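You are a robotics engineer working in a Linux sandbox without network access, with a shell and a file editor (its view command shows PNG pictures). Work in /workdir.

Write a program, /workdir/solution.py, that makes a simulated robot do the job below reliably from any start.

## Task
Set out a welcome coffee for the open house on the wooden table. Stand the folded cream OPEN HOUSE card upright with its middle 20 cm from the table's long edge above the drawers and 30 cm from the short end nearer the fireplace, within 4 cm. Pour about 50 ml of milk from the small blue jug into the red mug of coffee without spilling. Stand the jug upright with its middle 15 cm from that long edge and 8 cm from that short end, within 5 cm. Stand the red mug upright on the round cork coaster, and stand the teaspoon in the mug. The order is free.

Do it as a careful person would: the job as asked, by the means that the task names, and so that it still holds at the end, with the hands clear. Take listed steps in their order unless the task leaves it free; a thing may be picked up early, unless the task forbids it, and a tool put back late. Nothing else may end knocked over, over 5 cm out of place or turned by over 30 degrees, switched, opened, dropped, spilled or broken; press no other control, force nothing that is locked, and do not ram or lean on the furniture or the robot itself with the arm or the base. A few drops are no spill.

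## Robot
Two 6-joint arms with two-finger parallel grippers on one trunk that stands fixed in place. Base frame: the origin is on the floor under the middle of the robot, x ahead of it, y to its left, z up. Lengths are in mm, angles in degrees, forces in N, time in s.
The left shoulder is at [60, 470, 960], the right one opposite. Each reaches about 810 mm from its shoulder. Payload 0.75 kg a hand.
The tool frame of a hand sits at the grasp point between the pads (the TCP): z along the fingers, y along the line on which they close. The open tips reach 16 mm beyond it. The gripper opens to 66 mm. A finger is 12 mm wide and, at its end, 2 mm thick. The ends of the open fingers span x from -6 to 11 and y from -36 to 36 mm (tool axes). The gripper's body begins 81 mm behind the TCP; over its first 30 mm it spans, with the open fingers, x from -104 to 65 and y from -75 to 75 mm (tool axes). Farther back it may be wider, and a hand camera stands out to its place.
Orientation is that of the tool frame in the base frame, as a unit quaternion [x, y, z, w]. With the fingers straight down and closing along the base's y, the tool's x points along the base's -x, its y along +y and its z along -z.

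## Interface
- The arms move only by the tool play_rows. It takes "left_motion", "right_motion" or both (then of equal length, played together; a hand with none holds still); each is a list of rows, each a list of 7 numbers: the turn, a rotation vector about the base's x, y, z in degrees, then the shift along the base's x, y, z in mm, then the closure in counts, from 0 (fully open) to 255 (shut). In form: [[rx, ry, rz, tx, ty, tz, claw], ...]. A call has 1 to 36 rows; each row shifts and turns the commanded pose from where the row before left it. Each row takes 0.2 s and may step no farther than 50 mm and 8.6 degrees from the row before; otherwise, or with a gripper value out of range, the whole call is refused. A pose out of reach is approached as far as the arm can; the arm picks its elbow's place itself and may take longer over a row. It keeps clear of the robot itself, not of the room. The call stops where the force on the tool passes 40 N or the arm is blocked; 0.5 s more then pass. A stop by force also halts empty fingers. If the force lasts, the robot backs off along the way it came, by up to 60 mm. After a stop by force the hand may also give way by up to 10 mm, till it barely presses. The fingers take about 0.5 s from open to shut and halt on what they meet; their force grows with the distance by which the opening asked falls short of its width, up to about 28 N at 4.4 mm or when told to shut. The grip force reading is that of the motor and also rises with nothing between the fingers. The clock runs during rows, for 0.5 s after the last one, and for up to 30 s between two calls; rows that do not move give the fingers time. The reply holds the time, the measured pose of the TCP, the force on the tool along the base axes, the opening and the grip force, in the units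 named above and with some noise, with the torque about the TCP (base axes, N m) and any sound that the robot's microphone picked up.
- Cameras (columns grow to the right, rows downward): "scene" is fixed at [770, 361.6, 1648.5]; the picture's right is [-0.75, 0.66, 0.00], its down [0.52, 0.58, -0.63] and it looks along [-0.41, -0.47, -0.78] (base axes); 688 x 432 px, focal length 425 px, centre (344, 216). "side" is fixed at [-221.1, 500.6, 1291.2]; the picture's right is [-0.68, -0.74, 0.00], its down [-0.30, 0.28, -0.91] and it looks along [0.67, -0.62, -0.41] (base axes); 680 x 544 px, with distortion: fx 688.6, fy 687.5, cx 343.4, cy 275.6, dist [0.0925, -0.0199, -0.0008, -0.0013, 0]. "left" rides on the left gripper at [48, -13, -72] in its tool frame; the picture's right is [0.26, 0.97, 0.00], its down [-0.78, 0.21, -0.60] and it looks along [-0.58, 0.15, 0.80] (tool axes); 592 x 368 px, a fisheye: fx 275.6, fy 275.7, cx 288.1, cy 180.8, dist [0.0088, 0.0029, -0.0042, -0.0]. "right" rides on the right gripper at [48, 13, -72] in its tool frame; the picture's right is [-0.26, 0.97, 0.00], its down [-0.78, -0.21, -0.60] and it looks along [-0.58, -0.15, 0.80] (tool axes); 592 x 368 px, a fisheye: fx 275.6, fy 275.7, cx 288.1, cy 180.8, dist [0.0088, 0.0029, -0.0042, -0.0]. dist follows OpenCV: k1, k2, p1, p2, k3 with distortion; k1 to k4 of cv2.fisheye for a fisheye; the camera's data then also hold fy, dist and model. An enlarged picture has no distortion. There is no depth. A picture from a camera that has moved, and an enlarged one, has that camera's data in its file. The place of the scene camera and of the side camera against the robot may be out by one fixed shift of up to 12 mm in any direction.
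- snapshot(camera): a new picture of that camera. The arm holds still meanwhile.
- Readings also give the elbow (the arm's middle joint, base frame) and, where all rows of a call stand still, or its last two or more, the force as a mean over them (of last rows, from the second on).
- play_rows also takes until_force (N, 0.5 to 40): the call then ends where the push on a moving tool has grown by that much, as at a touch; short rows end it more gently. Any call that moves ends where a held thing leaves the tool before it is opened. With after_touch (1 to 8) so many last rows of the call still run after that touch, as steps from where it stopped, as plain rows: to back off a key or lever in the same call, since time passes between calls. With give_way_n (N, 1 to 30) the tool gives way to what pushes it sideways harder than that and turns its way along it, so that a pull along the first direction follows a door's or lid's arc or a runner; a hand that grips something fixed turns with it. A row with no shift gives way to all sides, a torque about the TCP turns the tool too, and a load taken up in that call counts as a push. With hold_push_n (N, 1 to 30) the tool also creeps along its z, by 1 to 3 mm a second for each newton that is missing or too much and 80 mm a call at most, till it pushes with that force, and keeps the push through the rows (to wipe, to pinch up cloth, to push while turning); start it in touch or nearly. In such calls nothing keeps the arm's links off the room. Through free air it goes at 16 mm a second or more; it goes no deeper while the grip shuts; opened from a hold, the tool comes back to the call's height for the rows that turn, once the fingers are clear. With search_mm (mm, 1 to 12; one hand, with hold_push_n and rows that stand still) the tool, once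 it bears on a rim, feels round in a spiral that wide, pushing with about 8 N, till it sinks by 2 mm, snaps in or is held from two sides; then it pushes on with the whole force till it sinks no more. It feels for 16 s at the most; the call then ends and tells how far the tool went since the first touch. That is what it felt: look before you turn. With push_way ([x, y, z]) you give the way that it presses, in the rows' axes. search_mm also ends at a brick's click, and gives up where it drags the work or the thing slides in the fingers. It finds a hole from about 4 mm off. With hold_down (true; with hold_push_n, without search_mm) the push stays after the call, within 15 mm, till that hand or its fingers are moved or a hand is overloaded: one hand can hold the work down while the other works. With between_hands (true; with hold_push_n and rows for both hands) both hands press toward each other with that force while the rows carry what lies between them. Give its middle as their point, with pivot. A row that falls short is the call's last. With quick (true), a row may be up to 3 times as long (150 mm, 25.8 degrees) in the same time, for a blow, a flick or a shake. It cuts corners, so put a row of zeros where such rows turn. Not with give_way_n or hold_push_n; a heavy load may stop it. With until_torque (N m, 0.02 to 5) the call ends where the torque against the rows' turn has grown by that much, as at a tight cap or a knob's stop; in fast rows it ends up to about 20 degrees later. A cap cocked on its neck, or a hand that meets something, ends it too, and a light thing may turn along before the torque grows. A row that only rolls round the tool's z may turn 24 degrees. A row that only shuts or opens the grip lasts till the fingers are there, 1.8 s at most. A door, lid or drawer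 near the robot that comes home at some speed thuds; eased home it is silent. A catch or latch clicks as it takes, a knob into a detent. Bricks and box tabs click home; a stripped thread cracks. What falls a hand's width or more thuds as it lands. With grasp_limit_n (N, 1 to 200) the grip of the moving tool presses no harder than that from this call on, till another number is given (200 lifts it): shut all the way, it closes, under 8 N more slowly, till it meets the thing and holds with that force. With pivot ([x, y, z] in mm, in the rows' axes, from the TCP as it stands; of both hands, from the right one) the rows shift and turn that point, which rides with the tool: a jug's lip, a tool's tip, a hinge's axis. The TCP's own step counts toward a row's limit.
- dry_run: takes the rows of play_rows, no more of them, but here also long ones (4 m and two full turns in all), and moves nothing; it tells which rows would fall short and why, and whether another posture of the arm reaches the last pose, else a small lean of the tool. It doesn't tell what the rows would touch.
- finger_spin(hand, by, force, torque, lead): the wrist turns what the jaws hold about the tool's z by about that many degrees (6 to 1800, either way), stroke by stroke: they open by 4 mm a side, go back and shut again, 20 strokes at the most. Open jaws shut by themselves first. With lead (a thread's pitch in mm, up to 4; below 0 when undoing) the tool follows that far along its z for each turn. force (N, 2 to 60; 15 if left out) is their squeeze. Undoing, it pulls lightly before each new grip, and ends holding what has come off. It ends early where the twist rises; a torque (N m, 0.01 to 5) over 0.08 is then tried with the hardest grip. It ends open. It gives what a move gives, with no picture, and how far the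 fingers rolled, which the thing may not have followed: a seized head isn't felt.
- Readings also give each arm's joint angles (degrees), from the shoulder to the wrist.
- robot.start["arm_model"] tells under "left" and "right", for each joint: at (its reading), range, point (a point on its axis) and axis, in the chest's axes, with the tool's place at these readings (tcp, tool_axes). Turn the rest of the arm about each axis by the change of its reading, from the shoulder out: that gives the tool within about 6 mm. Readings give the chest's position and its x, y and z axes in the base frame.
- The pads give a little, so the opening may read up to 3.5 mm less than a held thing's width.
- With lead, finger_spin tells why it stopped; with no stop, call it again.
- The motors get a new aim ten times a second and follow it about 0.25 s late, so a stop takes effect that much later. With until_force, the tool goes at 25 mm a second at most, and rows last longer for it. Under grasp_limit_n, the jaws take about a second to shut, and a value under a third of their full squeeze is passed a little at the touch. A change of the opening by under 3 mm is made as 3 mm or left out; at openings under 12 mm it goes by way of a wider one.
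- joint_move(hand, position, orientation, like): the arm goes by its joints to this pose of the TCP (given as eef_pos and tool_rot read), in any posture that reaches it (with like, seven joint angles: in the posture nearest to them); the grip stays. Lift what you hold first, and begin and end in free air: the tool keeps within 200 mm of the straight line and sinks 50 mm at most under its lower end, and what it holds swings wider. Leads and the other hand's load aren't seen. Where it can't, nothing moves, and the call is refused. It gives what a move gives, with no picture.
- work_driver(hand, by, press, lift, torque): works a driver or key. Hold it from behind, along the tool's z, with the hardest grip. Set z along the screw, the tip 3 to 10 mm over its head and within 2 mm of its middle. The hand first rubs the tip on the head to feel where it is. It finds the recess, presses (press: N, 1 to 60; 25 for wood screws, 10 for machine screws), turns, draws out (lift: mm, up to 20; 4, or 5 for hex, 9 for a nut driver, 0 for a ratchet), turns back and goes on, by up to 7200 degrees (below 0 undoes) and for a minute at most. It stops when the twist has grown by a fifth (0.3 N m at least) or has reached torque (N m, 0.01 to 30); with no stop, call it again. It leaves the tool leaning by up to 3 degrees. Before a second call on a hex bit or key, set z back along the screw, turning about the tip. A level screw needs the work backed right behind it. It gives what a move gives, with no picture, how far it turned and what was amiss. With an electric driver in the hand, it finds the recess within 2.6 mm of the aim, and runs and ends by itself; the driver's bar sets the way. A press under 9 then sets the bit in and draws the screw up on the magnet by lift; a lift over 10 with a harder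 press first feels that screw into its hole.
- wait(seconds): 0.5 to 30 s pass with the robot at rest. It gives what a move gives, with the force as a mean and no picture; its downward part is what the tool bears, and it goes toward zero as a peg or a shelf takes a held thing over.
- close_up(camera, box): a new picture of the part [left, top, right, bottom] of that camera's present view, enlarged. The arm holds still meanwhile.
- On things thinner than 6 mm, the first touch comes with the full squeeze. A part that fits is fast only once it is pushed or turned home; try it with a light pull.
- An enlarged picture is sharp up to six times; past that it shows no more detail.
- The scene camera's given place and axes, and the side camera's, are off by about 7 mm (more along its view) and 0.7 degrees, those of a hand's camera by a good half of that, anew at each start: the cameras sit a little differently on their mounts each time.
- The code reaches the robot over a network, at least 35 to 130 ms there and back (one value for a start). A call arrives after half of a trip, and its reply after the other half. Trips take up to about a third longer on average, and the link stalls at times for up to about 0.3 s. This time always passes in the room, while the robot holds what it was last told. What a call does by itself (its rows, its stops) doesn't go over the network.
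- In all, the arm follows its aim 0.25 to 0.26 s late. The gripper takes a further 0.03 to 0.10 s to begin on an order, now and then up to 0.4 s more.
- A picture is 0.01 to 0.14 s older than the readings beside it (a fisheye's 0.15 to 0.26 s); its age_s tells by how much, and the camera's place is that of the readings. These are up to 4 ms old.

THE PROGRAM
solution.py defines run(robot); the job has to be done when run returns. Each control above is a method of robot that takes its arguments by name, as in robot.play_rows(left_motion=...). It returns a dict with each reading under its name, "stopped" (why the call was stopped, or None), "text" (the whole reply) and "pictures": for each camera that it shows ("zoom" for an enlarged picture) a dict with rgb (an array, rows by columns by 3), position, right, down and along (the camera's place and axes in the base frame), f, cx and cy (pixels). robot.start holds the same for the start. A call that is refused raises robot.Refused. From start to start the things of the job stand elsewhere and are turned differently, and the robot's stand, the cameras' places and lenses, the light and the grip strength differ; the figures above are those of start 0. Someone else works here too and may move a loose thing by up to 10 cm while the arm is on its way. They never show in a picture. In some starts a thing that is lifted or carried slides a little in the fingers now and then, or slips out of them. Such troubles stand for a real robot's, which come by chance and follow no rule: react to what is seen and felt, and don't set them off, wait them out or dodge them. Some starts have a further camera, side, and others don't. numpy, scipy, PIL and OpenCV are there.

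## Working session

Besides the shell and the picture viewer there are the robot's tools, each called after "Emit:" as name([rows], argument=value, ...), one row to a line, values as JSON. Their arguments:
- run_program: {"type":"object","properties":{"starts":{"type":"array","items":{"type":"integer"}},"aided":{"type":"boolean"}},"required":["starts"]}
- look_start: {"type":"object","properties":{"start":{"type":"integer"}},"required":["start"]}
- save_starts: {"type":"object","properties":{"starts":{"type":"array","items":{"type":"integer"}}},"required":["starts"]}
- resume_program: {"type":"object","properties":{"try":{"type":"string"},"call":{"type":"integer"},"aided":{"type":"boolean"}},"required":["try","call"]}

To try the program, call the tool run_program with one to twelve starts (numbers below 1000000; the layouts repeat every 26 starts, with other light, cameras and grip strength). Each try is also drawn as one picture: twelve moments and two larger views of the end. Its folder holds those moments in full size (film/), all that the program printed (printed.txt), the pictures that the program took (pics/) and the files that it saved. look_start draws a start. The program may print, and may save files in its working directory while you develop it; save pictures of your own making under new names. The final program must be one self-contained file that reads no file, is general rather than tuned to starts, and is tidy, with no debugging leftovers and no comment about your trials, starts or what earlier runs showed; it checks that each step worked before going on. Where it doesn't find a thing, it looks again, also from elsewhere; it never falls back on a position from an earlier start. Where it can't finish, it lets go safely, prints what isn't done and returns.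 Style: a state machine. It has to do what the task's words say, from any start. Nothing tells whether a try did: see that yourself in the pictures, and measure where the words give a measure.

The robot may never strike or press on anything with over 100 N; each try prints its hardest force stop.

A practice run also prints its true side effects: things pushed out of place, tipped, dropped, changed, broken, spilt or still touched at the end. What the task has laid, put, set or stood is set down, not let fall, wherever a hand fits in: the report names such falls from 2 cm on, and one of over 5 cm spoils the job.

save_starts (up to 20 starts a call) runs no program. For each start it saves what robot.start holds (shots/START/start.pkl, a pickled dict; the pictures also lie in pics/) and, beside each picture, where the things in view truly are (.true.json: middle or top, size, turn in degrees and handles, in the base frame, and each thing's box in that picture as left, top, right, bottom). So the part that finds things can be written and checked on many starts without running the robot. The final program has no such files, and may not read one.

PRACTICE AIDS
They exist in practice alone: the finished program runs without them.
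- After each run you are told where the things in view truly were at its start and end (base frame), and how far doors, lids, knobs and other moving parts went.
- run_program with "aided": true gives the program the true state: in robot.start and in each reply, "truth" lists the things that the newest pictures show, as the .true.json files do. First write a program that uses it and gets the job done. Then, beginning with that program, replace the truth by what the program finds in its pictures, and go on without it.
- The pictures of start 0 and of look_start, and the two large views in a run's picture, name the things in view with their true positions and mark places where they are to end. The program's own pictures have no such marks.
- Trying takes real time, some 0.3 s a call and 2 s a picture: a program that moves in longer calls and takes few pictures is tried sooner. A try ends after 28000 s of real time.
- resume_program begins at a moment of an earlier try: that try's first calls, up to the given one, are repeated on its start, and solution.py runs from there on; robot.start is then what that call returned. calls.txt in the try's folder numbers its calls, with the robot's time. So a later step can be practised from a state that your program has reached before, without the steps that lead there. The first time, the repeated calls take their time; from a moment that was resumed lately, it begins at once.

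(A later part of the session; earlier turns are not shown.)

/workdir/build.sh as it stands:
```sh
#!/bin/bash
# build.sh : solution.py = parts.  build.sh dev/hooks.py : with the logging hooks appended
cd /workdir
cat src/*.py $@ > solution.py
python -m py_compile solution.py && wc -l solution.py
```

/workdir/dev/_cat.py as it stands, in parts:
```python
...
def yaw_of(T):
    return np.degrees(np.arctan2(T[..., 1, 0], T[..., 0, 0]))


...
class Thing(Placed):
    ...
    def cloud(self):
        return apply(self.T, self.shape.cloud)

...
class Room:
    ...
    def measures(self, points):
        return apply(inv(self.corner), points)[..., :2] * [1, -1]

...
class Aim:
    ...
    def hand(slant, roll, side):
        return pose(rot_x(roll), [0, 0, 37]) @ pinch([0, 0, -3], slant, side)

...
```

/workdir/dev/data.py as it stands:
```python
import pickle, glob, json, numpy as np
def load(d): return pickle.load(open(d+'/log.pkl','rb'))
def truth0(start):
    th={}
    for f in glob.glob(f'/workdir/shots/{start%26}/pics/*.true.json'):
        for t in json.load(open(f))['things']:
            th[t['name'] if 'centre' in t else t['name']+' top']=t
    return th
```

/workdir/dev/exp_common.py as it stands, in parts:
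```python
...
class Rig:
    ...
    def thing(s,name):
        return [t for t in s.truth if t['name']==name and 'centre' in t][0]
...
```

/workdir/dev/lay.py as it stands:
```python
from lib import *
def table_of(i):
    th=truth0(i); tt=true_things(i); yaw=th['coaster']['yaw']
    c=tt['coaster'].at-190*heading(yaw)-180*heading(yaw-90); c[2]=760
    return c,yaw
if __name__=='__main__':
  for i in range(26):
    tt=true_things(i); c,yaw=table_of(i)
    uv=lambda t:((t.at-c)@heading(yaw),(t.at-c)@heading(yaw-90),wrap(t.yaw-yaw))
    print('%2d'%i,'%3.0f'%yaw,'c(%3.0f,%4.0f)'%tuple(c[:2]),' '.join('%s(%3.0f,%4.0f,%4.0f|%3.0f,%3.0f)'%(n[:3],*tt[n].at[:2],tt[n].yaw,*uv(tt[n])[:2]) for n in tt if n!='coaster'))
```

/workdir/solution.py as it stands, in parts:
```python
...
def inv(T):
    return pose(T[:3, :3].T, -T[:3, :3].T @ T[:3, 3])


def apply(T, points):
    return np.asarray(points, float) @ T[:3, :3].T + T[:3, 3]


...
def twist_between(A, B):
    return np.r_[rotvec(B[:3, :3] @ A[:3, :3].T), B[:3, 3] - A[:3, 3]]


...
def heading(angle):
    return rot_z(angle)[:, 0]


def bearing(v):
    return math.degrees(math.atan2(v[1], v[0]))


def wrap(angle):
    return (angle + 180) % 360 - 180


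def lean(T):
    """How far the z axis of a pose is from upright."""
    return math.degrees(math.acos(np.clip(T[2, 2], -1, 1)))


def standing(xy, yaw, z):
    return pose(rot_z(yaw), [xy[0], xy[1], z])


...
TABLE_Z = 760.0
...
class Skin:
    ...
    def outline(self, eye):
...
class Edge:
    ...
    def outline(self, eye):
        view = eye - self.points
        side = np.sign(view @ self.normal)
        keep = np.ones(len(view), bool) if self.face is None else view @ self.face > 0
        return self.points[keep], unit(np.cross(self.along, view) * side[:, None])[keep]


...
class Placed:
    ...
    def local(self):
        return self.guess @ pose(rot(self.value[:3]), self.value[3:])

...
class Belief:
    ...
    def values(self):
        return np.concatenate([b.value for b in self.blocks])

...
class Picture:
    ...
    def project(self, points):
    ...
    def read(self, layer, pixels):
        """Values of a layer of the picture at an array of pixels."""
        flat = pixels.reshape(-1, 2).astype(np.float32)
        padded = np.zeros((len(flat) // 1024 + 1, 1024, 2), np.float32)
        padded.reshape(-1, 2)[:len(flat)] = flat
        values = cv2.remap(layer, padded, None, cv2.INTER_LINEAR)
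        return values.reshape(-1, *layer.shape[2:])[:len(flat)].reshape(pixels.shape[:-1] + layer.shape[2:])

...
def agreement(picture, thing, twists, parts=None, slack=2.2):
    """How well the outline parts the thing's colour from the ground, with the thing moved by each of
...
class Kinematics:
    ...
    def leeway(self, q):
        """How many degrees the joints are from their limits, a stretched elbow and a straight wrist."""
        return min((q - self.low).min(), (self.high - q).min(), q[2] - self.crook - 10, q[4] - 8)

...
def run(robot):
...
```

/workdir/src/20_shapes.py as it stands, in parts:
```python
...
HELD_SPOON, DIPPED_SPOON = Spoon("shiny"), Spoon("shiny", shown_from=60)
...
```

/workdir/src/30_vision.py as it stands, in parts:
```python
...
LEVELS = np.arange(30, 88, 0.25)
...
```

```bash
cd /workdir && cat src/90_job.py
```

```text
# ----------------------------------------------------------------------------
# The job: a state machine. Each state is a method that returns the next one.
# ----------------------------------------------------------------------------

# Goals: how far from the long edge and the short end; how far off a thing may be put, and be found afterwards.
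Goal = collections.namedtuple("Goal", "measures leeway tolerance")
GOALS = {"card": Goal((200, 300), 22, 32), "jug": Goal((150, 80), 26, 38)}
# The point of a thing that counts as its middle; that of the jug lies a little toward its handle.
MIDDLES = {"card": (0, 0, 0), "jug": (9, 0, 0)}

MILK_ML = 50.0
ML_PER_MM = math.pi * MUG_BORE ** 2 / 1000
ML_PER_DEGREE = 3.4
FIRST_TILT, LAST_TILT = 40.0, 100.0

# The things in their best order, with what has to be found for each.
NEEDS = {"spoon": {"spoon", "mug"}, "card": {"card"}, "mug": {"mug", "coaster"}, "jug": {"jug", "mug"}}
MOST_TRIES = 7
# A plan that costs less than this is taken without looking for another.
EASY = 1.6


class Errand:
    """One thing being moved. `aim` makes its aim from where things are now."""

    def __init__(self, name, thing, aim, arm, grip, move, way):
        self.name, self.thing, self.aim, self.arm, self.grip = name, thing, aim, arm, grip
        self.move, self.way = move, way
        self.replans = self.setbacks = 0

    @property
    def hold(self):
        """The hand's pose in the frame of the held thing."""
        return inv(self.thing.local)


class Milk:
    """How far the pouring has got."""

    def __init__(self):
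        self.first_level = self.level = self.mug_at = self.side = self.hold = None
        self.tilt = self.steepest = 0.0
        self.lookouts = []

    @property
    def poured(self):
        return 0.0 if self.level is None else (self.level - self.first_level) * ML_PER_MM

    @property
    def enough(self):
        return self.poured > MILK_ML - 6


class Job:
    def __init__(self, robot):
        self.link = Link(robot)
        self.room = Room(self.link)
        self.errand, self.milk = None, Milk()
        self.tries, self.looks = collections.Counter(), collections.Counter()
        self.rests, self.views = {}, []
        self.checked = False

    def run(self):
        state = self.survey
        while state:
            try:
                state = state()
            except Trouble as trouble:
                print(f"{state.__name__}: {trouble}")
                state = self.recover

    # What is done, and what is aimed at.

    def done(self, name):
        things = self.room.things
        if not NEEDS[name] <= things.keys() - self.room.missing or self.room.corner is None:
            return False
        thing = things[name]
        if name == "spoon":
            return thing.parent is things["mug"]
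        if name == "mug":
            return length((thing.at - things["coaster"].at)[:2]) < 12
        off = length(self.room.measures(apply(thing.T, MIDDLES[name])) - GOALS[name].measures)
        return off < GOALS[name].tolerance and (name == "card" or self.milk.enough)

    def grips(self, name):
        if name == "mug":
            return mug_grips(self.milk.level or 0)
        return {"spoon": spoon_grips, "card": card_grips, "jug": jug_grips}[name]()

    def aim(self, name):
        if name == "spoon":
            return dipping(self.room)
        if name == "mug":
            return self.coaster_aim()
        if name == "card" or self.milk.enough or self.milk.steepest >= LAST_TILT:
            return self.goal_aim(name)
        mug = self.room.things["mug"]
        costs = self.side_costs(mug.T) / 4
        if self.errand and self.milk.side is not None:
            costs = costs + np.abs(wrap(SIDES - self.milk.side)) / 60
        return pouring(mug.at, costs, then=self.goal_aim("jug"))

    def goal_aim(self, name):
        goal, poses, costs = GOALS[name], [], []
        offsets = np.vstack([np.zeros(3), circle(goal.leeway / 2, 0, 4), circle(goal.leeway, 0, 8)])
        for offset, yaw in itertools.product(offsets, range(0, 360, 15)):
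            poses.append(standing(self.room.spot(*goal.measures) + offset - rot_z(yaw) @ MIDDLES[name], yaw, TABLE_Z))
            costs.append(0.6 * (length(offset) / goal.leeway) ** 2)
        return setting(self.room, name, poses, costs)

    def side_costs(self, mug):
        """What it costs to pour from each side of a mug in this pose."""
        leaning = bearing(self.room.things["spoon"].local[:3, 0]) if self.done("spoon") else 0
        beyond = self.room.beyond_free_area(np.array([tilted_jug(mug[:3, 3], side, 0)[:3, 3] for side in SIDES]))
        return beside_cost(SIDES - yaw_of(mug)) + beside_cost(SIDES - yaw_of(mug) - leaning) + beyond / 20

    def coaster_aim(self):
        """The mug goes on the coaster turned so that the jug can get at it and past it."""
        room, yaws = self.room, np.arange(0, 360, 15)
        coaster, jug = room.things["coaster"], room.things.get("jug")
        poses = [standing(coaster.at, yaw, TABLE_Z + Disc.height) for yaw in yaws]
        costs = beside_cost(yaws - bearing(room.spot(*GOALS["jug"].measures) - coaster.at)) / 8
        if jug and not self.milk.enough:
            pour = pouring(poses[0][:3, 3], 0 * SIDES, then=None)
            for k, T in enumerate(poses):
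                pour.costs = self.side_costs(T)
                costs[k] += 3 * min(prospects(room, jug.T[None], jug_grips(), pour)[0], 3)
        return setting(room, "mug", poses, costs - costs.min(), support=coaster)

    def aside_aim(self, name, onward=False, clear_of=None):
        """Some free spot near by: one from which the thing can go on to its goal, or one away from another thing."""
        room = self.room
        spots = [room.spot(u, v) for u, v in itertools.product(*(np.arange(55, end + 1, 35) for end in room.free_area))]
        poses = np.array([standing(spot, yaw, TABLE_Z) for spot in spots for yaw in range(0, 360, 30)])
        costs = np.linalg.norm(poses[:, :2, 3] - room.things[name].at[:2], axis=1) / 400
        if onward:
            costs = costs + prospects(room, poses, self.grips(name), self.aim(name))
        if clear_of is not None:
            costs = costs + 3 * shortfall(np.linalg.norm(poses[:, :2, 3] - clear_of[:2], axis=1), 110, 220)
        return setting(room, name, poses, costs)

    def plan(self, name, aim, **options):
        """The cheapest errand that takes a thing to an aim: (cost, errand)."""
        thing, aim = self.room.things[name], functools.partial(aim, name, **options)
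        cost, choice = plan_pick(self.room, thing, self.grips(name), aim())
        return cost, choice and Errand(name, thing, aim, *choice)

    def after(self, errand):
        """Suppose an errand to be done."""
        aim = errand.aim()
        return self.room.supposing(errand.name, aim.then.moves[0, -1] if aim.then else aim.moves[errand.move, -1])

    def plan_to_goal(self, name):
        """Take a thing to its goal, or to a stop from which that is easier: (cost of all stages, first errand)."""
        direct = self.plan(name, self.aim)
        if direct[0] < EASY or name == "spoon":
            return direct
        cost, errand = self.plan(name, self.aside_aim, onward=True)
        if cost < direct[0]:
            with self.after(errand):
                cost += 0.3 + self.tries[name] + self.plan(name, self.aim)[0]
        return min(direct, (cost, errand), key=first)

    def next_errand(self, waiting):
        """Go on with the first waiting thing that can be moved. If that is hard, see whether it gets easier with
        another thing at its goal or set aside."""
        for name in waiting:
            best, at = self.plan_to_goal(name), self.room.things[name].at
            others = [other for other in ("mug", "jug", "card") if other != name and self.may_try(other)]
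            helps = [(0.2, other, self.aim, {}) for other in others if other in waiting]
            helps += [(1.0 + self.tries[other], other, self.aside_aim, {"onward": True, "clear_of": at}) for other in others]
            for extra, other, aim, options in helps:
                if best[0] > EASY + extra:
                    cost, errand = self.plan(other, aim, **options)
                    if errand:
                        with self.after(errand):
                            best = min(best, (extra + max(0, cost - EASY) + self.plan_to_goal(name)[0], errand), key=first)
            if best[0] < np.inf:
                return best[1]
        return None

    def may_try(self, name):
        return NEEDS[name] <= self.room.things.keys() and self.tries[name] < MOST_TRIES

    # Steps that several states share.

    def rest_arms(self):
        """Take the arms out of the way, the one that worked first."""
        for arm in sorted(self.link.arms, key=lambda arm: arm.hand.at[2]):
            if arm not in self.rests:
                self.rests[arm] = rest_posture(self.room, arm)
            if np.abs(arm.q - self.rests[arm]).max() > 8:
                travel(self.room, arm, self.rests[arm])

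    def holds(self):
        least, most = self.errand.grip.widths
        return least <= self.errand.arm.opening <= most

    def watch(self):
        """Look at the held thing and all else, with the other hand too if it is posted by the mug."""
        arm = self.errand.arm
        self.room.observe([arm, arm.other] if self.milk.side is not None else [arm])
        if not self.holds():
            raise Trouble(f"the {self.errand.name} is no longer held")

    def read_level(self, more):
        """Measure the level in the mug, which may have risen by so much."""
        milk = self.milk
        bounds = (35, 80) if milk.level is None else (milk.level - 1.2, milk.level + more + 1.5)
        milk.level = self.room.level(self.errand.arm.other, *bounds)
        if milk.first_level is None:
            milk.first_level = milk.level

    # The states.

    def survey(self):
        """Find the things, and learn where the hands and cameras truly are by looking at them from several sides."""
        room = self.room
        room.search_table([room.masked("scene", room.lenses["scene"])])
        self.rest_arms()
        room.observe([])
        if room.missing:
            room.search_table([room.picture("scene")])
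            room.observe([])
        self.rests.clear()
        for arm in self.link.arms:
            views, pictures = unlike_views(arm, room.middle + 20 * UP, 4), []
            for q in views[::-1]:
                travel(room, arm, q)
                pictures.append(room.picture(arm.name))
                if len(pictures) >= 3 and room.calibrate_mount(arm, pictures):
                    break
            for q in views:
                travel(room, arm, q)
                self.views.append(room.observe([arm], doubt=10)[0])
            self.rest_arms()
        return self.inspect

    def inspect(self):
        """With the hands out of the way, see where everything is."""
        self.errand = self.milk.side = None
        self.rest_arms()
        self.room.observe([])
        return self.search if self.room.missing else self.choose

    def search(self):
        """Look for a missing thing from another side."""
        room = self.room
        name = min(room.missing)
        self.looks[name] += 1
        if self.looks[name] > 6:
            print(f"the {name} is not to be found")
            room.forget(name)
        else:
            where = room.things[name].at if name in room.things and self.looks[name] < 4 else room.middle
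            self.look_from_elsewhere(where, self.looks[name])
            if name in room.missing:
                room.search_table([self.views[-1], room.picture("scene")])
                self.look_from_elsewhere(where, self.looks[name])
        for found in self.looks.keys() & room.sighted:
            del self.looks[found]
        return self.search if room.missing else self.choose

    def look_from_elsewhere(self, where, turn):
        """Observe a place through the camera of the nearer arm, from one of several viewpoints."""
        arm = min(self.link.arms, key=lambda arm: length(arm.kinematics.shoulder - where))
        if np.abs(arm.other.q - self.rests[arm.other]).max() > 8:
            self.rest_arms()
        views = unlike_views(arm, where + 20 * UP, 4)
        if views:
            travel(self.room, arm, views[turn % len(views)])
        self.views.append(self.room.observe([arm])[0])

    def find_table(self):
        """Find the corner of the table from which the goals are measured."""
        room = self.room
        self.tries["table"] += 1
        if not room.things or self.tries["table"] > 3:
            print("the table's corner is not to be found")
            return self.finish
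        pictures = self.views + [room.picture(name) for name in room.fixed]
        if not room.fix_corner(pictures, [goal.measures for goal in GOALS.values()]):
            for turn in range(3):
                self.look_from_elsewhere(room.middle + 90 * heading(120 * turn + 40 * self.tries["table"]), turn)
        return self.choose

    def choose(self):
        """Decide what to move next, and with which arm and grip."""
        room = self.room
        self.rest_arms()
        if room.corner is None:
            return self.find_table
        waiting = [name for name in NEEDS if self.may_try(name) and not self.done(name)]
        if not waiting:
            return self.finish if self.checked else self.check
        self.errand, self.checked = self.next_errand(waiting), False
        if self.errand is None:
            print("no way is found to move the", " or the ".join(waiting))
            return self.finish
        self.tries[self.errand.name] += 1
        return self.post_lookout if self.errand.aim().then else self.approach

    def check(self):
        """Before ending, look from near by at whatever the fixed cameras have not confirmed."""
        self.checked = True
        self.room.missing |= self.room.things.keys() - self.room.sighted - {"coaster"}
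        return self.search if self.room.missing else self.choose

    def post_lookout(self):
        """Put the free hand where its camera sees into the mug all through the pouring, and read the level."""
        room, errand, milk = self.room, self.errand, self.milk
        arm, held, aim = errand.arm, errand.grip.held, errand.aim()
        tilts, milk.side = aim.moves[errand.move], SIDES[errand.move]
        _, (_, onward) = aim.then.plan(room, arm, errand.thing, errand.grip, tilts[0])
        hands = np.array([backed(errand.thing.T @ held, HOVER)] + [T @ held for T in (*errand.way, *tilts, *onward)])
        screens = np.vstack([apply(T, JUG.cloud) for T in tilts[4:6]] + [swept(arm, arm.solve(tilts[4:6] @ held))])
        busy = swept(arm, [arm.q, *arm.solve(hands)])
        travel(room, arm.other, lookout(room, arm.other, busy, screens, milk.lookouts))
        milk.lookouts.append(bearing(arm.other.camera.at - room.things["mug"].at))
        room.observe([arm.other])
        self.read_level(0)
        return self.approach

    def approach(self):
        """Bring the open fingers round the thing, looking again at each stage."""
        room, errand = self.room, self.errand
        arm, thing, grip = errand.arm, errand.thing, errand.grip
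        layout, sighted = room.layout(), False
        above = 4 * UP * (errand.name == "spoon")
        arm.set_fingers(grip.opening)
        travel(room, arm, arm.solve(backed(thing.T @ grip.T, HOVER)))
        for distance, speed in ((25, 60), (0, 30), (0, 15)):
            room.observe([arm])
            sighted |= errand.name in room.sighted
            if room.missing or room.changed_since(layout, 14):
                print("things are not where they were")
                return self.withdraw
            aim = shifted(backed(thing.T @ grip.T, distance), above)
            if length((aim - arm.hand.T)[:3, 3]) > 1.5:
                arm.go([aim], speed, within=1.2)
        if not sighted:
            raise Trouble(f"the {errand.name} is not seen between the fingers")
        return self.grasp

    def grasp(self):
        errand = self.errand
        arm, thing, grip = errand.arm, errand.thing, errand.grip
        if errand.name == "spoon":
            press = min(1.5 + self.tries["spoon"], 5)
            arm.go([shifted(thing.T @ grip.T, -press * UP)], 15, learn=False)
        arm.set_fingers(0, grip.force)
        if not self.holds():
            arm.set_fingers(grip.opening, grip.force)
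            raise Trouble(f"the fingers missed the {errand.name}")
        thing.place(thing.T @ grip.T @ inv(grip.held), arm.hand)
        arm.load = thing
        if errand.name == "spoon":
            thing.shape = HELD_SPOON
        return self.lift

    def lift(self):
        arm = self.errand.arm
        arm.go([shifted(arm.hand.T, LIFT * UP)], 25, within=2)
        self.watch()
        return self.carry

    def carry(self):
        """Take the held thing to where its move begins; plan anew if it slips or something is moved meanwhile."""
        room, errand = self.room, self.errand
        arm, thing, aim = errand.arm, errand.thing, errand.aim()
        errand.replans += 1
        _, choice = aim.plan(room, arm, thing, errand.grip._replace(held=errand.hold), thing.T)
        if choice is None or errand.replans > 8:
            raise Trouble(f"there is no way on for the {errand.name}")
        errand.move, way = choice
        layout = room.layout()
        for leg in (way[:2], way[2:]) if aim.level else [None]:
            if leg:
                arm.go([T @ errand.hold for T in leg], 60, within=2)
            else:
                rise = TABLE_Z + 70 - thing.cloud[:, 2].min()
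                if rise > 0 and arm.leeway(shifted(arm.hand.T, rise * UP)) > 0:
                    arm.go([shifted(arm.hand.T, rise * UP)], 80)
                travel(room, arm, arm.solve(aim.moves[errand.move, 0] @ errand.hold))
            self.watch()
            if room.changed_since(layout, 9):
                return self.carry
        if aim.then:
            self.milk.mug_at, self.milk.side, self.milk.hold = room.things["mug"].at, SIDES[errand.move], errand.hold
            return self.pour
        return self.lower

    def pour(self):
        """Tilt the jug one step further, as far as the level in the mug allows, and let the milk run."""
        errand, milk = self.errand, self.milk
        if milk.tilt:
            tilt = milk.steepest + np.clip(0.8 * (MILK_ML - milk.poured) / ML_PER_DEGREE, 1, 5)
        else:
            tilt = max(FIRST_TILT, milk.steepest - 4)
        tilts = [t for t in TILTS if milk.tilt <= t < tilt] + [tilt]
        milk.tilt = tilt
        errand.arm.go([tilted_jug(milk.mug_at, milk.side, t) @ errand.hold for t in tilts], 25, within=2)
        self.link.call("wait", seconds=2)
        self.watch()
        before, milk.steepest = milk.steepest, max(milk.steepest, tilt, lean(errand.thing.T) - 1)
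        self.read_level(1.4 * (milk.steepest - before) * ML_PER_DEGREE / ML_PER_MM)
        mug_moved = length(self.room.things["mug"].at - milk.mug_at) > 7
        return self.straighten if milk.poured > MILK_ML - 2.5 or milk.steepest >= LAST_TILT or mug_moved else self.pour

    def straighten(self):
        """Tilt the jug back, and see how much is in the mug."""
        errand, milk = self.errand, self.milk
        poses = [tilted_jug(milk.mug_at, milk.side, t) for t in TILTS[::-1] if t < milk.tilt]
        way = [T @ errand.hold for T in poses]
        if errand.arm.straight([errand.arm.hand.T, *way], leeway=0) is None:
            way = [T @ milk.hold for T in poses]
        errand.arm.go(way, 35, within=2)
        milk.tilt = 0.0
        self.watch()
        self.read_level(5)
        return self.carry

    def lower(self):
        """Lower the held thing until it rests."""
        errand = self.errand
        *above, end = errand.aim().moves[errand.move]
        errand.arm.go([above[0] @ errand.hold], 30, within=1.5)
        errand.arm.go([T @ errand.hold for T in (*above[1:], shifted(end, 6 * UP))], 45, within=1.5)
        for press in (2, 4, 6):
            errand.arm.go([shifted(end, -press * UP) @ errand.hold], 15, learn=False)
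            self.watch()
            if errand.thing.at[2] < end[2, 3] + 3:
                break
        return self.release

    def release(self):
        """Open the fingers, and expect the thing right under where it was held."""
        room, errand = self.room, self.errand
        errand.arm.set_fingers(errand.grip.opening, errand.grip.force)
        errand.arm.load, self.milk.tilt = None, 0.0
        if self.is_spoon_over_mug():
            room.dip(bearing((inv(room.things["mug"].T) @ errand.thing.T)[:3, 0]), 31)
        else:
            room.stand(errand.name, errand.thing.T)
        room.missing.add(errand.name)
        return self.withdraw

    def is_spoon_over_mug(self):
        if self.errand.name != "spoon":
            return False
        return length((apply(self.errand.thing.T, Spoon.tip) - self.room.things["mug"].at)[:2]) < MUG_BORE + 3

    def withdraw(self):
        """Draw the hand back along its fingers, and look at what it leaves."""
        arm = self.errand.arm
        for distance in (HOVER, HOVER / 2):
            if arm.straight([arm.hand.T, backed(arm.hand.T, distance)], leeway=-3) is not None:
                arm.go([backed(arm.hand.T, distance)], 40)
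                break
        self.room.observe([arm])
        return self.inspect

    def recover(self):
        """After trouble, get the hand empty by the safest means that is left."""
        errand = self.errand
        if errand is None:
            self.tries["looking"] += 1
            return self.inspect if self.tries["looking"] < 4 else self.report
        errand.setbacks += 1
        if errand.arm.load is None:
            return self.withdraw if errand.setbacks < 3 else self.inspect
        if errand.setbacks > 7:
            return self.report
        if not self.holds() or errand.setbacks > 5 or self.is_spoon_over_mug() and errand.thing.at[2] < TABLE_Z + 50:
            return self.release
        errand.aim, errand.replans = functools.partial(self.aside_aim, errand.name), 0
        if errand.setbacks > 3:
            return self.sink
        return self.straighten if self.milk.tilt else self.carry

    def sink(self):
        """The last resort with a held thing: straight down with it."""
        arm = self.errand.arm
        arm.go([shifted(arm.hand.T, (TABLE_Z - 1 - self.errand.thing.cloud[:, 2].min()) * UP)], 20, learn=False)
        return self.release

    def finish(self):
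        self.errand = None
        self.rest_arms()
        return self.report

    def report(self):
        """Say what isn't done."""
        wants = {"card": "the card does not stand at its place", "mug": "the mug does not stand on the coaster",
                 "spoon": "the spoon does not stand in the mug", "jug": "the jug has not poured and gone to its place"}
        undone = [want for name, want in wants.items() if not self.done(name)]
        print("Not done: " + "; ".join(undone) if undone else "The coffee is set out", f"({self.milk.poured:.0f} ml of milk)")


def run(robot):
    Job(robot).run()
```

```bash
cd /workdir && cat dev/dbg.py dev/lib.py dev/p3.py; ls dev
```

```text
import pickle, time
np.set_printoptions(precision=1, suppress=True, linewidth=220)
NAMES={'jug':'milk jug','mug':'mug','card':'open house sign','coaster':'coaster','spoon':'teaspoon'}
_LOG=open('log.txt','w')
def say(*a):
    print(*a,file=_LOG,flush=True)
def true_pose(n,t):
    c=np.array(t['centre']); y=t['yaw']
    if n=='mug': c=c-18.6*heading(y)
    if n=='jug': c=c-18.9*heading(y)
    if n=='spoon': c=c+48*heading(y); y+=180
    return standing(c,y,t['foot_top_z'][0])
def draw(pic,things,scale=1,mask=True):
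    im=np.clip(pic.rgb[:,:,::-1],0,255).astype(np.uint8).copy()
    if mask: im[pic.free<0.5]=im[pic.free<0.5]*0.85+[25,0,25]
    for t in things:
        for k,p,n in t.outline(pic.eye):
            for x,y in np.round(pic.project(p)).astype(int):
                if 0<=x<im.shape[1] and 0<=y<im.shape[0]: im[y,x]=(0,255,0)
    return im
_N=[0]
def dump(pics,things,tag=''):
    ims=[draw(p,things) for p in pics]; h=max(i.shape[0] for i in ims)
    cv2.imwrite('v%03d%s.jpg'%(_N[0],tag),np.hstack([np.pad(i,((0,h-i.shape[0]),(0,0),(0,0))) for i in ims])); _N[0]+=1
def errs(room,truth):
    th={t['name']:t for t in truth if 'centre' in t}; out=''
    for n,t in room.things.items():
        if NAMES[n] in th:
            T=true_pose(n,th[NAMES[n]]); out+=' %s(%4.1f %4.1f %4.1f)'%(n[:3],*(t.at-T[:3,3])[:2],wrap((t.yaw-bearing(T[:3,0]))*360/max(t.shape.turns,1))*t.shape.turns/360)
    return out
def ratios(room):
    return ' '.join(n[:3]+':'+','.join('%.1f/%.1f'%tuple(x) for x in s.sum(0)) for n,s in room.shares.items())
import glob, os, sys, pickle, json, time
_src=''.join(open(f).read() for f in sorted(glob.glob('/workdir/src/*.py')))
open('/workdir/dev/_cat.py','w').write(_src) if not os.path.exists('/workdir/dev/_cat.py') or open('/workdir/dev/_cat.py').read()!=_src else None
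from _cat import *
from data import *
from mont import mont
np.set_printoptions(precision=1,suppress=True,linewidth=200)
NAMES={'jug':'milk jug','mug':'mug','card':'open house sign','coaster':'coaster','spoon':'teaspoon'}
def true_pose(n,t):
    c=np.array(t['centre']); y=t['yaw']
    if n=='mug': c=c-18.6*heading(y)
    if n=='jug': c=c-18.9*heading(y)
    if n=='spoon': c=c+48*heading(y); y+=180
    return standing(c,y,t['foot_top_z'][0])
def true_things(start):
    th=truth0(start); return {n:Thing(SHAPES[n],true_pose(n,th[m])) for n,m in NAMES.items()}
def draw(pic,things,scale=1,crop=None,mask=True):
    im=np.clip(pic.rgb[:,:,::-1],0,255).astype(np.uint8).copy()
    if mask: im[pic.free<0.5]=im[pic.free<0.5]*0.8+[40,0,40]
    im=cv2.resize(im,None,fx=scale,fy=scale,interpolation=cv2.INTER_CUBIC)
    for t in things:
        for k,p,n in t.outline(pic.eye):
            if not len(p): continue
            for u in (pic.project(p)+.5)*scale-.5:
                x,y=np.round(u).astype(int)
                if 0<=x<im.shape[1] and 0<=y<im.shape[0]: im[y:y+1+(scale>1),x:x+1+(scale>1)]=(0,255,0)
    return im
from scipy.spatial.transform import Rotation
def readT(r,h): return pose(Rotation.from_quat(r[h+'_tool_rot']).as_matrix(), r[h+'_eef_pos'])
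def readq(r,h): return np.array(r[h+'_joint angles'])[[0,1,3,4,5,6]]
def start_of(i): return pickle.load(open(f'/workdir/shots/{i}/start.pkl','rb'))
"""offline: plan the whole job on true layouts"""
from lib import *
from lay import table_of
class F:
    def __init__(s,st): s.start=st
def setup(st,rng=None):
    job=Job(F(start_of(st))); room=job.room
    for n,t in true_things(st).items(): room.stand(n,t.T)
    room.missing=set(); c,yaw=table_of(st); room.corner=standing(c,yaw,760)
    places=np.array([t.at for t in room.things.values()]); room.free_area=np.maximum([200,300],[0,room.measures(places)[:,1].max()])
    if rng is not None:
        for _ in range(500):
            n=rng.choice(list(room.things)); t=room.things[n]; T=shifted(t.T,rng.uniform(50,100)*heading(rng.uniform(0,360))); tr=Thing(t.shape,T); m=room.measures(tr.cloud)
            if m.min()>0 and m[:,0].max()<280 and min(clearance(tr.cloud,[o for o in room.things.values() if o is not t]),clearance(np.vstack([o.cloud for o in room.things.values() if o is not t]),[tr]))>12:
                room.stand(n,T); print('   moved',n,room.measures(T[:3,3])); break
    for arm in job.link.arms: arm.joints.read=rest_posture(room,arm)
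    return job
def simulate(st,rng=None):
    job=setup(st,rng); room=job.room; out='%2d'%st; t0=time.time()
    P=job.plan; costs={}
    def plan(name,aim,**k):
        c,e=P(name,aim,**k)
        if e: e.cost=c
        return c,e
    job.plan=plan
    for _ in range(9):
        waiting=[n for n in NEEDS if job.may_try(n) and not job.done(n)]
        if not waiting: break
        e=job.next_errand(waiting)
        if e is None: out+=' STUCK %s'%waiting; break
        job.tries[e.name]+=1; aim=e.aim(); move=aim.moves[e.move]
        out+=' | %s %s %.1f'%(e.name[:3],e.arm.name[0],e.cost)
        if e.way: out+=' h%.0f'%(apply(e.way[1],e.thing.shape.cloud)[:,2].min()-760)
        if e.name=='card': out+=' lean%.0f/%.0f'%(180-lean(e.grip.T),length(twist_between(e.grip.T,e.grip.held)[:3]))
        if e.aim.func==job.aside_aim: out+=' ASIDE'
        if aim.then:
            out+=' side%d'%SIDES[e.move]; c,(k,way)=aim.then.plan(room,e.arm,e.thing,e.grip,move[0]); end=aim.then.moves[k,-1]; job.milk.first_level,job.milk.level=59,71.6
            out+=' off%.0f'%length(room.measures(apply(end,MIDDLES['jug']))-(150,80)); room.stand('jug',end)
        elif e.name=='spoon': T=inv(room.things['mug'].T)@move[-1]; room.dip(bearing(T[:3,0]),31); out+=' b%.0f'%bearing(T[:3,0])
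        else:
            room.stand(e.name,move[-1])
            if e.name=='card': out+=' off%.0f'%length(room.measures(move[-1][:3,3])-(200,300))
    print(out,'t%.0f'%(time.time()-t0),flush=True)
if __name__=='__main__':
    seed=int(sys.argv[2]) if len(sys.argv)>2 else None
    for st in eval(sys.argv[1]): simulate(st,seed and np.random.default_rng(seed*100+st))
_cat.py
base.py
common.py
data.py
dbg.py
e1.py
e2.py
e3.py
e4.py
e5.py
e6.py
e7.py
e8.py
e9.py
exp_common.py
fing.py
fit0.py
herr.pkl
herr.py
herr2.py
lay.py
lev.py
lev2.py
lib.py
m1.png
m2.png
m_jug.png
m_mug.png
mont.py
o0.txt
o1.txt
p1.py
p2.py
p3.py
p4.py
p5.py
plot.py
shape.py
shape2.py
summ.py
t1.py
t2.py
t3.py
t4.py
z1.py
```

```bash
cd /workdir && ls runs | tail -5; ls runs/017* | head -30; d=$(ls -d runs/017*|head -1); head -20 $d/calls.txt; ls $d/pics | head; cat dev/data.py dev/mont.py dev/lay.py; du -sh runs; df -h . | tail -1
```

```text
015_start12
015_start2
015_start5
016_start5
017_start5
calls.txt
film
film.png
log.txt
pics
printed.txt
solution.py
v000open.jpg
v001up.jpg
v002open.jpg
v003up.jpg
v004open.jpg
v005up.jpg
v006open.jpg
v007up.jpg
v008open.jpg
v009up.jpg
v010open.jpg
v011up.jpg
v012open.jpg
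v013up.jpg
1 4.7 s play_rows
2 8.8 s play_rows
3 9.9 s wait
4 10.0 s close_up
5 10.2 s close_up
6 16.0 s play_rows
7 16.1 s snapshot
8 21.6 s play_rows
9 21.7 s snapshot
10 29.7 s play_rows
11 32.5 s play_rows
12 32.7 s snapshot
13 35.6 s play_rows
14 36.8 s wait
15 36.9 s snapshot
16 37.0 s close_up
17 37.1 s close_up
18 42.0 s play_rows
19 43.1 s wait
20 43.3 s snapshot
000_left.json
000_left.png
000_right.json
000_right.png
000_scene.json
000_scene.png
000_side.json
000_side.png
005_zoom.json
005_zoom.png
import pickle, glob, json, numpy as np
def load(d): return pickle.load(open(d+'/log.pkl','rb'))
def truth0(start):
    th={}
    for f in glob.glob(f'/workdir/shots/{start%26}/pics/*.true.json'):
        for t in json.load(open(f))['things']:
            th[t['name'] if 'centre' in t else t['name']+' top']=t
    return th
import sys, cv2, numpy as np
def mont(files, cols, out, scale=1.0, labels=None):
    ims=[cv2.imread(f) if isinstance(f,str) else f for f in files]
    ims=[cv2.resize(i,None,fx=scale,fy=scale,interpolation=cv2.INTER_AREA if scale<1 else cv2.INTER_CUBIC) for i in ims]
    h=max(i.shape[0] for i in ims); w=max(i.shape[1] for i in ims)
    rows=(len(ims)+cols-1)//cols
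    M=np.zeros((rows*h,cols*w,3),np.uint8)
    for k,i in enumerate(ims):
        r,c=divmod(k,cols); M[r*h:r*h+i.shape[0],c*w:c*w+i.shape[1]]=i
        if labels: cv2.putText(M,str(labels[k]),(c*w+4,r*h+16),0,0.5,(0,255,255),1)
    cv2.imwrite(out,M)
if __name__=='__main__':
    mont(sys.argv[4:],int(sys.argv[2]),sys.argv[1],float(sys.argv[3]),[f[-28:] for f in sys.argv[4:]])
from lib import *
def table_of(i):
    th=truth0(i); tt=true_things(i); yaw=th['coaster']['yaw']
    c=tt['coaster'].at-190*heading(yaw)-180*heading(yaw-90); c[2]=760
    return c,yaw
if __name__=='__main__':
  for i in range(26):
    tt=true_things(i); c,yaw=table_of(i)
    uv=lambda t:((t.at-c)@heading(yaw),(t.at-c)@heading(yaw-90),wrap(t.yaw-yaw))
    print('%2d'%i,'%3.0f'%yaw,'c(%3.0f,%4.0f)'%tuple(c[:2]),' '.join('%s(%3.0f,%4.0f,%4.0f|%3.0f,%3.0f)'%(n[:3],*tt[n].at[:2],tt[n].yaw,*uv(tt[n])[:2]) for n in tt if n!='coaster'))
2.0G	runs
/dev/vda        252G  3.7G   78G   5% /
```

```bash
cd /workdir && cat > dev/hooks.py <<'EOF'


# ======================= development hooks (never in the final program) =======================
import pickle, time, traceback, os
np.set_printoptions(precision=1, suppress=True, linewidth=220)
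NAMES={'jug':'milk jug','mug':'mug','card':'open house sign','coaster':'coaster','spoon':'teaspoon'}
class H: n=0; t=0.0; truth={}; log=None; calls=[]; job=None; dumps=True; record=True; out='.'; cpu=0; stop=None
def say(*a):
    if H.log is None: H.log=open(H.out+'/log.txt','w')
    print('[%3d %5.0f]'%(H.n,H.t),*a,file=H.log,flush=True)
def true_pose(n,t):
    c=np.array(t['centre']); y=t['yaw']
    if n=='mug': c=c-18.6*heading(y)
    if n=='jug': c=c-18.9*heading(y)
    if n=='spoon': c=c+48*heading(y); y+=180
    return standing(c,y,t['foot_top_z'][0])
def draw(pic,things,mask=True):
    im=np.clip(pic.rgb[:,:,::-1],0,255).astype(np.uint8).copy()
    if mask: im[pic.free<0.5]=im[pic.free<0.5]*0.85+[25,0,25]
    for t in things:
        for k,p,n in t.outline(pic.eye):
            u=np.round(pic.project(p)).astype(int); ok=(u>=0).all(1)&(u[:,0]<im.shape[1])&(u[:,1]<im.shape[0])
            im[u[ok,1],u[ok,0]]=(0,255,0)
    return im
def dump(pics,things,tag=''):
    if not H.dumps or not pics: return
    ims=[draw(p,things) for p in pics]; h=max(i.shape[0] for i in ims)
    cv2.imwrite(H.out+'/v%03d%s.jpg'%(H.n,tag),np.hstack([np.pad(i,((0,h-i.shape[0]),(0,0),(0,0))) for i in ims]))
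def errs(room):
    out=''
    for n,t in room.things.items():
        if NAMES[n] in H.truth and t.parent is room.table:
            T=true_pose(n,H.truth[NAMES[n]]); out+=' %s(%.0f %.0f %.0f)'%(n[:3],*(t.at-T[:3,3])[:2],wrap((t.yaw-bearing(T[:3,0]))*360/max(t.shape.turns,1))*t.shape.turns/360)
    return out
def _pack(reply):
    r={k:v for k,v in reply.items() if k!='pictures'}
    r['pictures']={c:{**d,'rgb':cv2.imencode('.png',np.asarray(d['rgb'],np.uint8),[cv2.IMWRITE_PNG_COMPRESSION,1])[1]} for c,d in (reply.get('pictures') or {}).items()}
    return r
class _Spy:
    def __init__(s,robot):
        s._r=robot; s.start=robot.start; s.Refused=robot.Refused
        if H.record: H.calls.append(('start',{},_pack(robot.start)))
        s._see(robot.start)
    def _see(s,reply):
        H.t=reply.get('t',H.t)
        for t in reply.get('truth') or []:
            if 'centre' in t: H.truth[t['name']]=t
    def __getattr__(s,control):
        def call(**a):
            try: reply=getattr(s._r,control)(**a)
            except s.Refused as e:
                H.calls.append((control,a,str(e))); say('REFUSED',control,e); raise
            H.n+=1; s._see(reply)
            if H.record: H.calls.append((control,a,_pack(reply)))
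            extra=[k for k in reply if 'sound' in k or 'heard' in k]
            if reply.get('stopped') or extra or 'out of reach' in reply['text']: say('REPLY',control,reply.get('stopped'),[(k,reply[k]) for k in extra],reply['text'][:200] if 'out of reach' in reply['text'] else '')
            return reply
        return call
def _wrap(owner,name):
    old=getattr(owner,name) if owner is not None else globals()[name]
    def deco(f):
        @functools.wraps(old)
        def new(*a,**k): return f(old,*a,**k)
        if owner is None: globals()[name]=new
        else: setattr(owner,name,new)
    return deco
def _state(old,job):
    e=job.errand; say('==',old.__name__,e.name if e else '','cpu %.0f'%(time.process_time()-H.cpu))
    try: return old(job)
    except Trouble as t: say('TROUBLE',t); raise
for _n in 'survey inspect search find_table choose check post_lookout approach grasp lift carry pour straighten lower release withdraw recover sink finish report'.split():
    if hasattr(Job,_n): _wrap(Job,_n)(_state)
@_wrap(None,'adjust')
def _(old,belief,pictures,things,*a,**k):
    cov,shares=old(belief,pictures,things,*a,**k); H.shares=dict(zip(things,shares)); return cov,shares
@_wrap(Room,'fit')
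def _(old,room,pictures):
    cov,v=old(room,pictures)
    say('  fit',' '.join('%s%s:%s'%(n[:3],{True:'+',False:'!',None:'?'}[v[n]],','.join('%.1f/%.1f'%tuple(x) for x in H.shares[room.things[n]].sum(0))) for n in v)); return cov,v
@_wrap(Room,'observe')
def _(old,room,arms,*a,**k):
    before={n:t.local for n,t in room.things.items()}
    pics=old(room,arms,*a,**k); dump(pics,room.things.values())
    held=''.join(' HELD %s slid %s lean %.1f low %.1f w %.1f'%(n,twist_between(before[n],t.local),lean(t.T),t.cloud[:,2].min()-TABLE_Z,arm.opening) for n,t in room.things.items() for arm in room.arms if t.parent is arm.hand)
    say('  obs',''.join(a.name[0] for a in arms),errs(room),'hand',*[a.hand.value for a in arms],held,'missing %s'%room.missing if room.missing else ''); return pics
@_wrap(Room,'seek')
def _(old,room,name,pictures):
    t=room.things[name]; T=t.T; s0=sum(agreement(p,t,np.zeros((1,6)))[0] for p in pictures); r=old(room,name,pictures)
    say('  seek',name,r,'%.2f -> %.2f'%(s0,sum(agreement(p,t,np.zeros((1,6)))[0] for p in pictures)),twist_between(T,t.T)); return r
@_wrap(Room,'seek_spoon_in_mug')
def _(old,room,pictures):
    old(room,pictures); s=room.things.get('spoon')
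    if s is not None and s.shape is DIPPED_SPOON:
        say('  dipped turn %.0f slope %.0f'%(bearing(s.local[:3,0]),90-lean(s.local)),np.array([100*agreement(p,s,np.zeros((1,6)),slack=1.5)[0] for p in pictures]),'spoon' in room.sighted)
@_wrap(Room,'calibrate_mount')
def _(old,room,arm,pictures):
    r=old(room,arm,pictures); say('  mount',arm.name,r,arm.camera.value,list(H.shares.values())[0][...,0].ravel()); return r
@_wrap(None,'find_corner')
def _(old,pictures,inside,blockers):
    t0=time.process_time(); score,T=old(pictures,inside,blockers); out=''
    if T is not None:
        out='at %s yaw %.1f'%(T[:2,3],yaw_of(T))
        c=H.job.room.things.get('coaster')
        if c: out+=' coaster at %s'%(apply(inv(T),c.at)[:2]*[1,-1])
    say('  corner %.2f'%score,out,'%d pictures %.0f s'%(len(pictures),time.process_time()-t0)); return score,T
@_wrap(None,'waterline')
def _(old,picture,mug,blockers):
    s=old(picture,mug,blockers); H.lev.append((picture,s)); return s
@_wrap(Room,'level')
def _(old,room,arm,low,high):
    H.lev=[]; level=None
    try: level=old(room,arm,low,high); return level
    finally:
        say('  level',level and round(level,2),'in %.1f..%.1f'%(low,high),' '.join('%.1f:%.2f'%(LEVELS[s.argmax()],s.max()) for p,s in H.lev),'tilt %.1f'%H.job.milk.tilt); dump([p for p,s in H.lev],[],'lev')
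@_wrap(Job,'next_errand')
def _(old,job,waiting):
    t0=time.process_time(); e=old(job,waiting)
    if e: say('  errand',e.name,e.arm.name,e.aim.func.__name__,'hand lean %.0f'%(180-lean(e.grip.T)),'at',e.grip.T[:3,3],'leeway %.0f'%e.arm.leeway(e.thing.T@e.grip.T),'move',e.move,'%.0f s'%(time.process_time()-t0))
    return e
@_wrap(Job,'__init__')
def _(old,job,robot):
    H.job=job; old(job,robot)
@_wrap(Arm,'set_fingers')
def _(old,arm,*a,**k):
    old(arm,*a,**k); say('  fingers',a,'->',arm.opening)
@_wrap(None,'run')
def _(old,robot):
    H.cpu=time.process_time()
    try: old(_Spy(robot))
    except Exception as e:
        if type(e).__name__!='Halt': say('CRASH',traceback.format_exc())
        raise
    finally:
        if H.record: pickle.dump(H.calls,open('calls.pkl','wb'))
        job=H.job
        if job and job.room.corner is not None:
            say('END poured %.1f'%job.milk.poured,' '.join('%s%s'%(n,job.room.measures(t.at)) for n,t in job.room.things.items()))
EOF
cat > dev/replay.py <<'EOF'
"""replay a recorded try offline: replay(dir, stop) -> module with H.job; solution = current src (+hooks) or the run's own"""
import pickle, types, sys, glob, os, cv2, numpy as np
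class Halt(Exception): pass
class Refused(Exception): pass
def unpack(r):
    r=dict(r); r['pictures']={c:{**d,'rgb':cv2.imdecode(d['rgb'],1)} for c,d in r['pictures'].items()}; return r
class Fake:
    Refused=Refused
    def __init__(s,calls,stop): s.calls=calls; s.k=0; s.stop=stop; s.start=unpack(calls[0][2])
    def __getattr__(s,control):
        def call(**a):
            if s.k+1>=len(s.calls) or s.stop is not None and s.k>=s.stop: raise Halt('stop at %d'%s.k)
            c,args,reply=s.calls[s.k+1]
            if c!=control or args.get('camera')!=a.get('camera'): raise Halt('diverged at %d: %s %s, recorded %s %s'%(s.k+1,control,a.get('camera'),c,args.get('camera')))
            s.k+=1
            if isinstance(reply,str): raise Refused(reply)
            return unpack(reply)
        return call
def module(d=None):
    src=open(d+'/solution.py').read() if d else ''.join(open(f).read() for f in sorted(glob.glob('/workdir/src/*.py')))+open('/workdir/dev/hooks.py').read()
    m=types.ModuleType('sol'); sys.modules['sol']=m; os.makedirs('/tmp/rp',exist_ok=True); name='/tmp/rp/sol%d.py'%os.getpid(); open(name,'w').write(src); exec(compile(src,name,'exec'),m.__dict__); return m
def replay(d,stop=None,own=True,dumps=False,prepare=None):
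    m=module(d if own else None); m.H.record=False; m.H.dumps=dumps; m.H.out='/tmp/rp'
    m.fake=Fake(pickle.load(open(d+'/calls.pkl','rb')),stop)
    if prepare: prepare(m)
    try: m.run(m.fake)
    except Halt as e: print(e); m.tb=e.__traceback__
    return m
def frames(m):
    tb=m.tb; out={}
    while tb: out[tb.tb_frame.f_code.co_name]=tb.tb_frame.f_locals; tb=tb.tb_next
    return out
EOF
./build.sh dev/hooks.py
```

```text
2346 solution.py
```

Emit:
run_program(starts=[1], aided=true)

```text
start 1: the program ran to its end; ended at 1068 s after 862 calls; force stops 0; side effects: none; picture: runs/018_start1/film.png
truly, at the start (base frame, mm): open house sign middle [521.0, -9.0, 788.0], turned -14.0 degrees; milk jug middle [257.0, 185.0, 810.0], turned 131.0 degrees; mug middle [388.0, 71.0, 807.0], turned 53.0 degrees; coaster top [453.0, 198.0, 766.0], turned 45.0 degrees; teaspoon middle [431.0, 304.0, 767.0], turned 135.0 degrees; coffee mug top [378.0, 57.0, 767.0], turned 53.0 degrees; coaster middle [453.0, 198.0, 763.0], turned 45.0 degrees; sign-in sheet middle [603.0, 377.0, 763.0], its own corners [[428.0, 355.0, 763.0], [581.0, 202.0, 764.0], [778.0, 399.0, 764.0], [626.0, 552.0, 764.0]], 100% lying open; clipboard middle [615.0, 389.0, 769.0], turned 45.0 degrees
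truly, at the end (base frame, mm): open house sign middle [541.0, 113.0, 788.0], turned 2.0 degrees; milk jug middle [345.0, 233.0, 810.0], turned -120.0 degrees; mug middle [463.0, 213.0, 813.0], turned 62.0 degrees; coaster top [454.0, 197.0, 766.0], turned 45.0 degrees; teaspoon middle [459.0, 204.0, 830.0], turned -132.0 degrees; coffee mug top [454.0, 197.0, 773.0], turned 62.0 degrees
truly, parts that move: left table drawer slides from 0 (shut) to 330 (open) mm: 0 at the start, 0 to 0 on the way, 0 at the end; red zero key slides from 0 (shut) to 6 (open) mm: -0 at the start, -0 to -0 on the way, -0 at the end; clipboard clip turns from -6 (shut) to 28 (open) degrees: -4.5 at the start, -4.5 to -4.5 on the way, -4.5 at the end; count key slides from 0 (shut) to 6 (open) mm: -0 at the start, -0 to -0 on the way, -0 at the end; ink pad lid turns from 0 (shut) to 178 (open) degrees: 178 at the start, 178 to 178 on the way, 178 at the end; tens wheel turns from -10 (shut) to 334 (open) degrees: -0 at the start, -0 to -0 on the way, -0 at the end; ones wheel turns from -10 (shut) to 334 (open) degrees: -0 at the start, -0 to -0 on the way, -0 at the end
lift: the left arm was stopped: stopped in row 6 (left hand): the held thing left the tool; the commanded pose is now the measured one
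carry: the left arm was stopped: stopped in row 8 (left hand): the held thing left the tool; the commanded pose is now the measured one
pour: the level in the mug is not to be seen
The coffee is set out (50 ml of milk)
```

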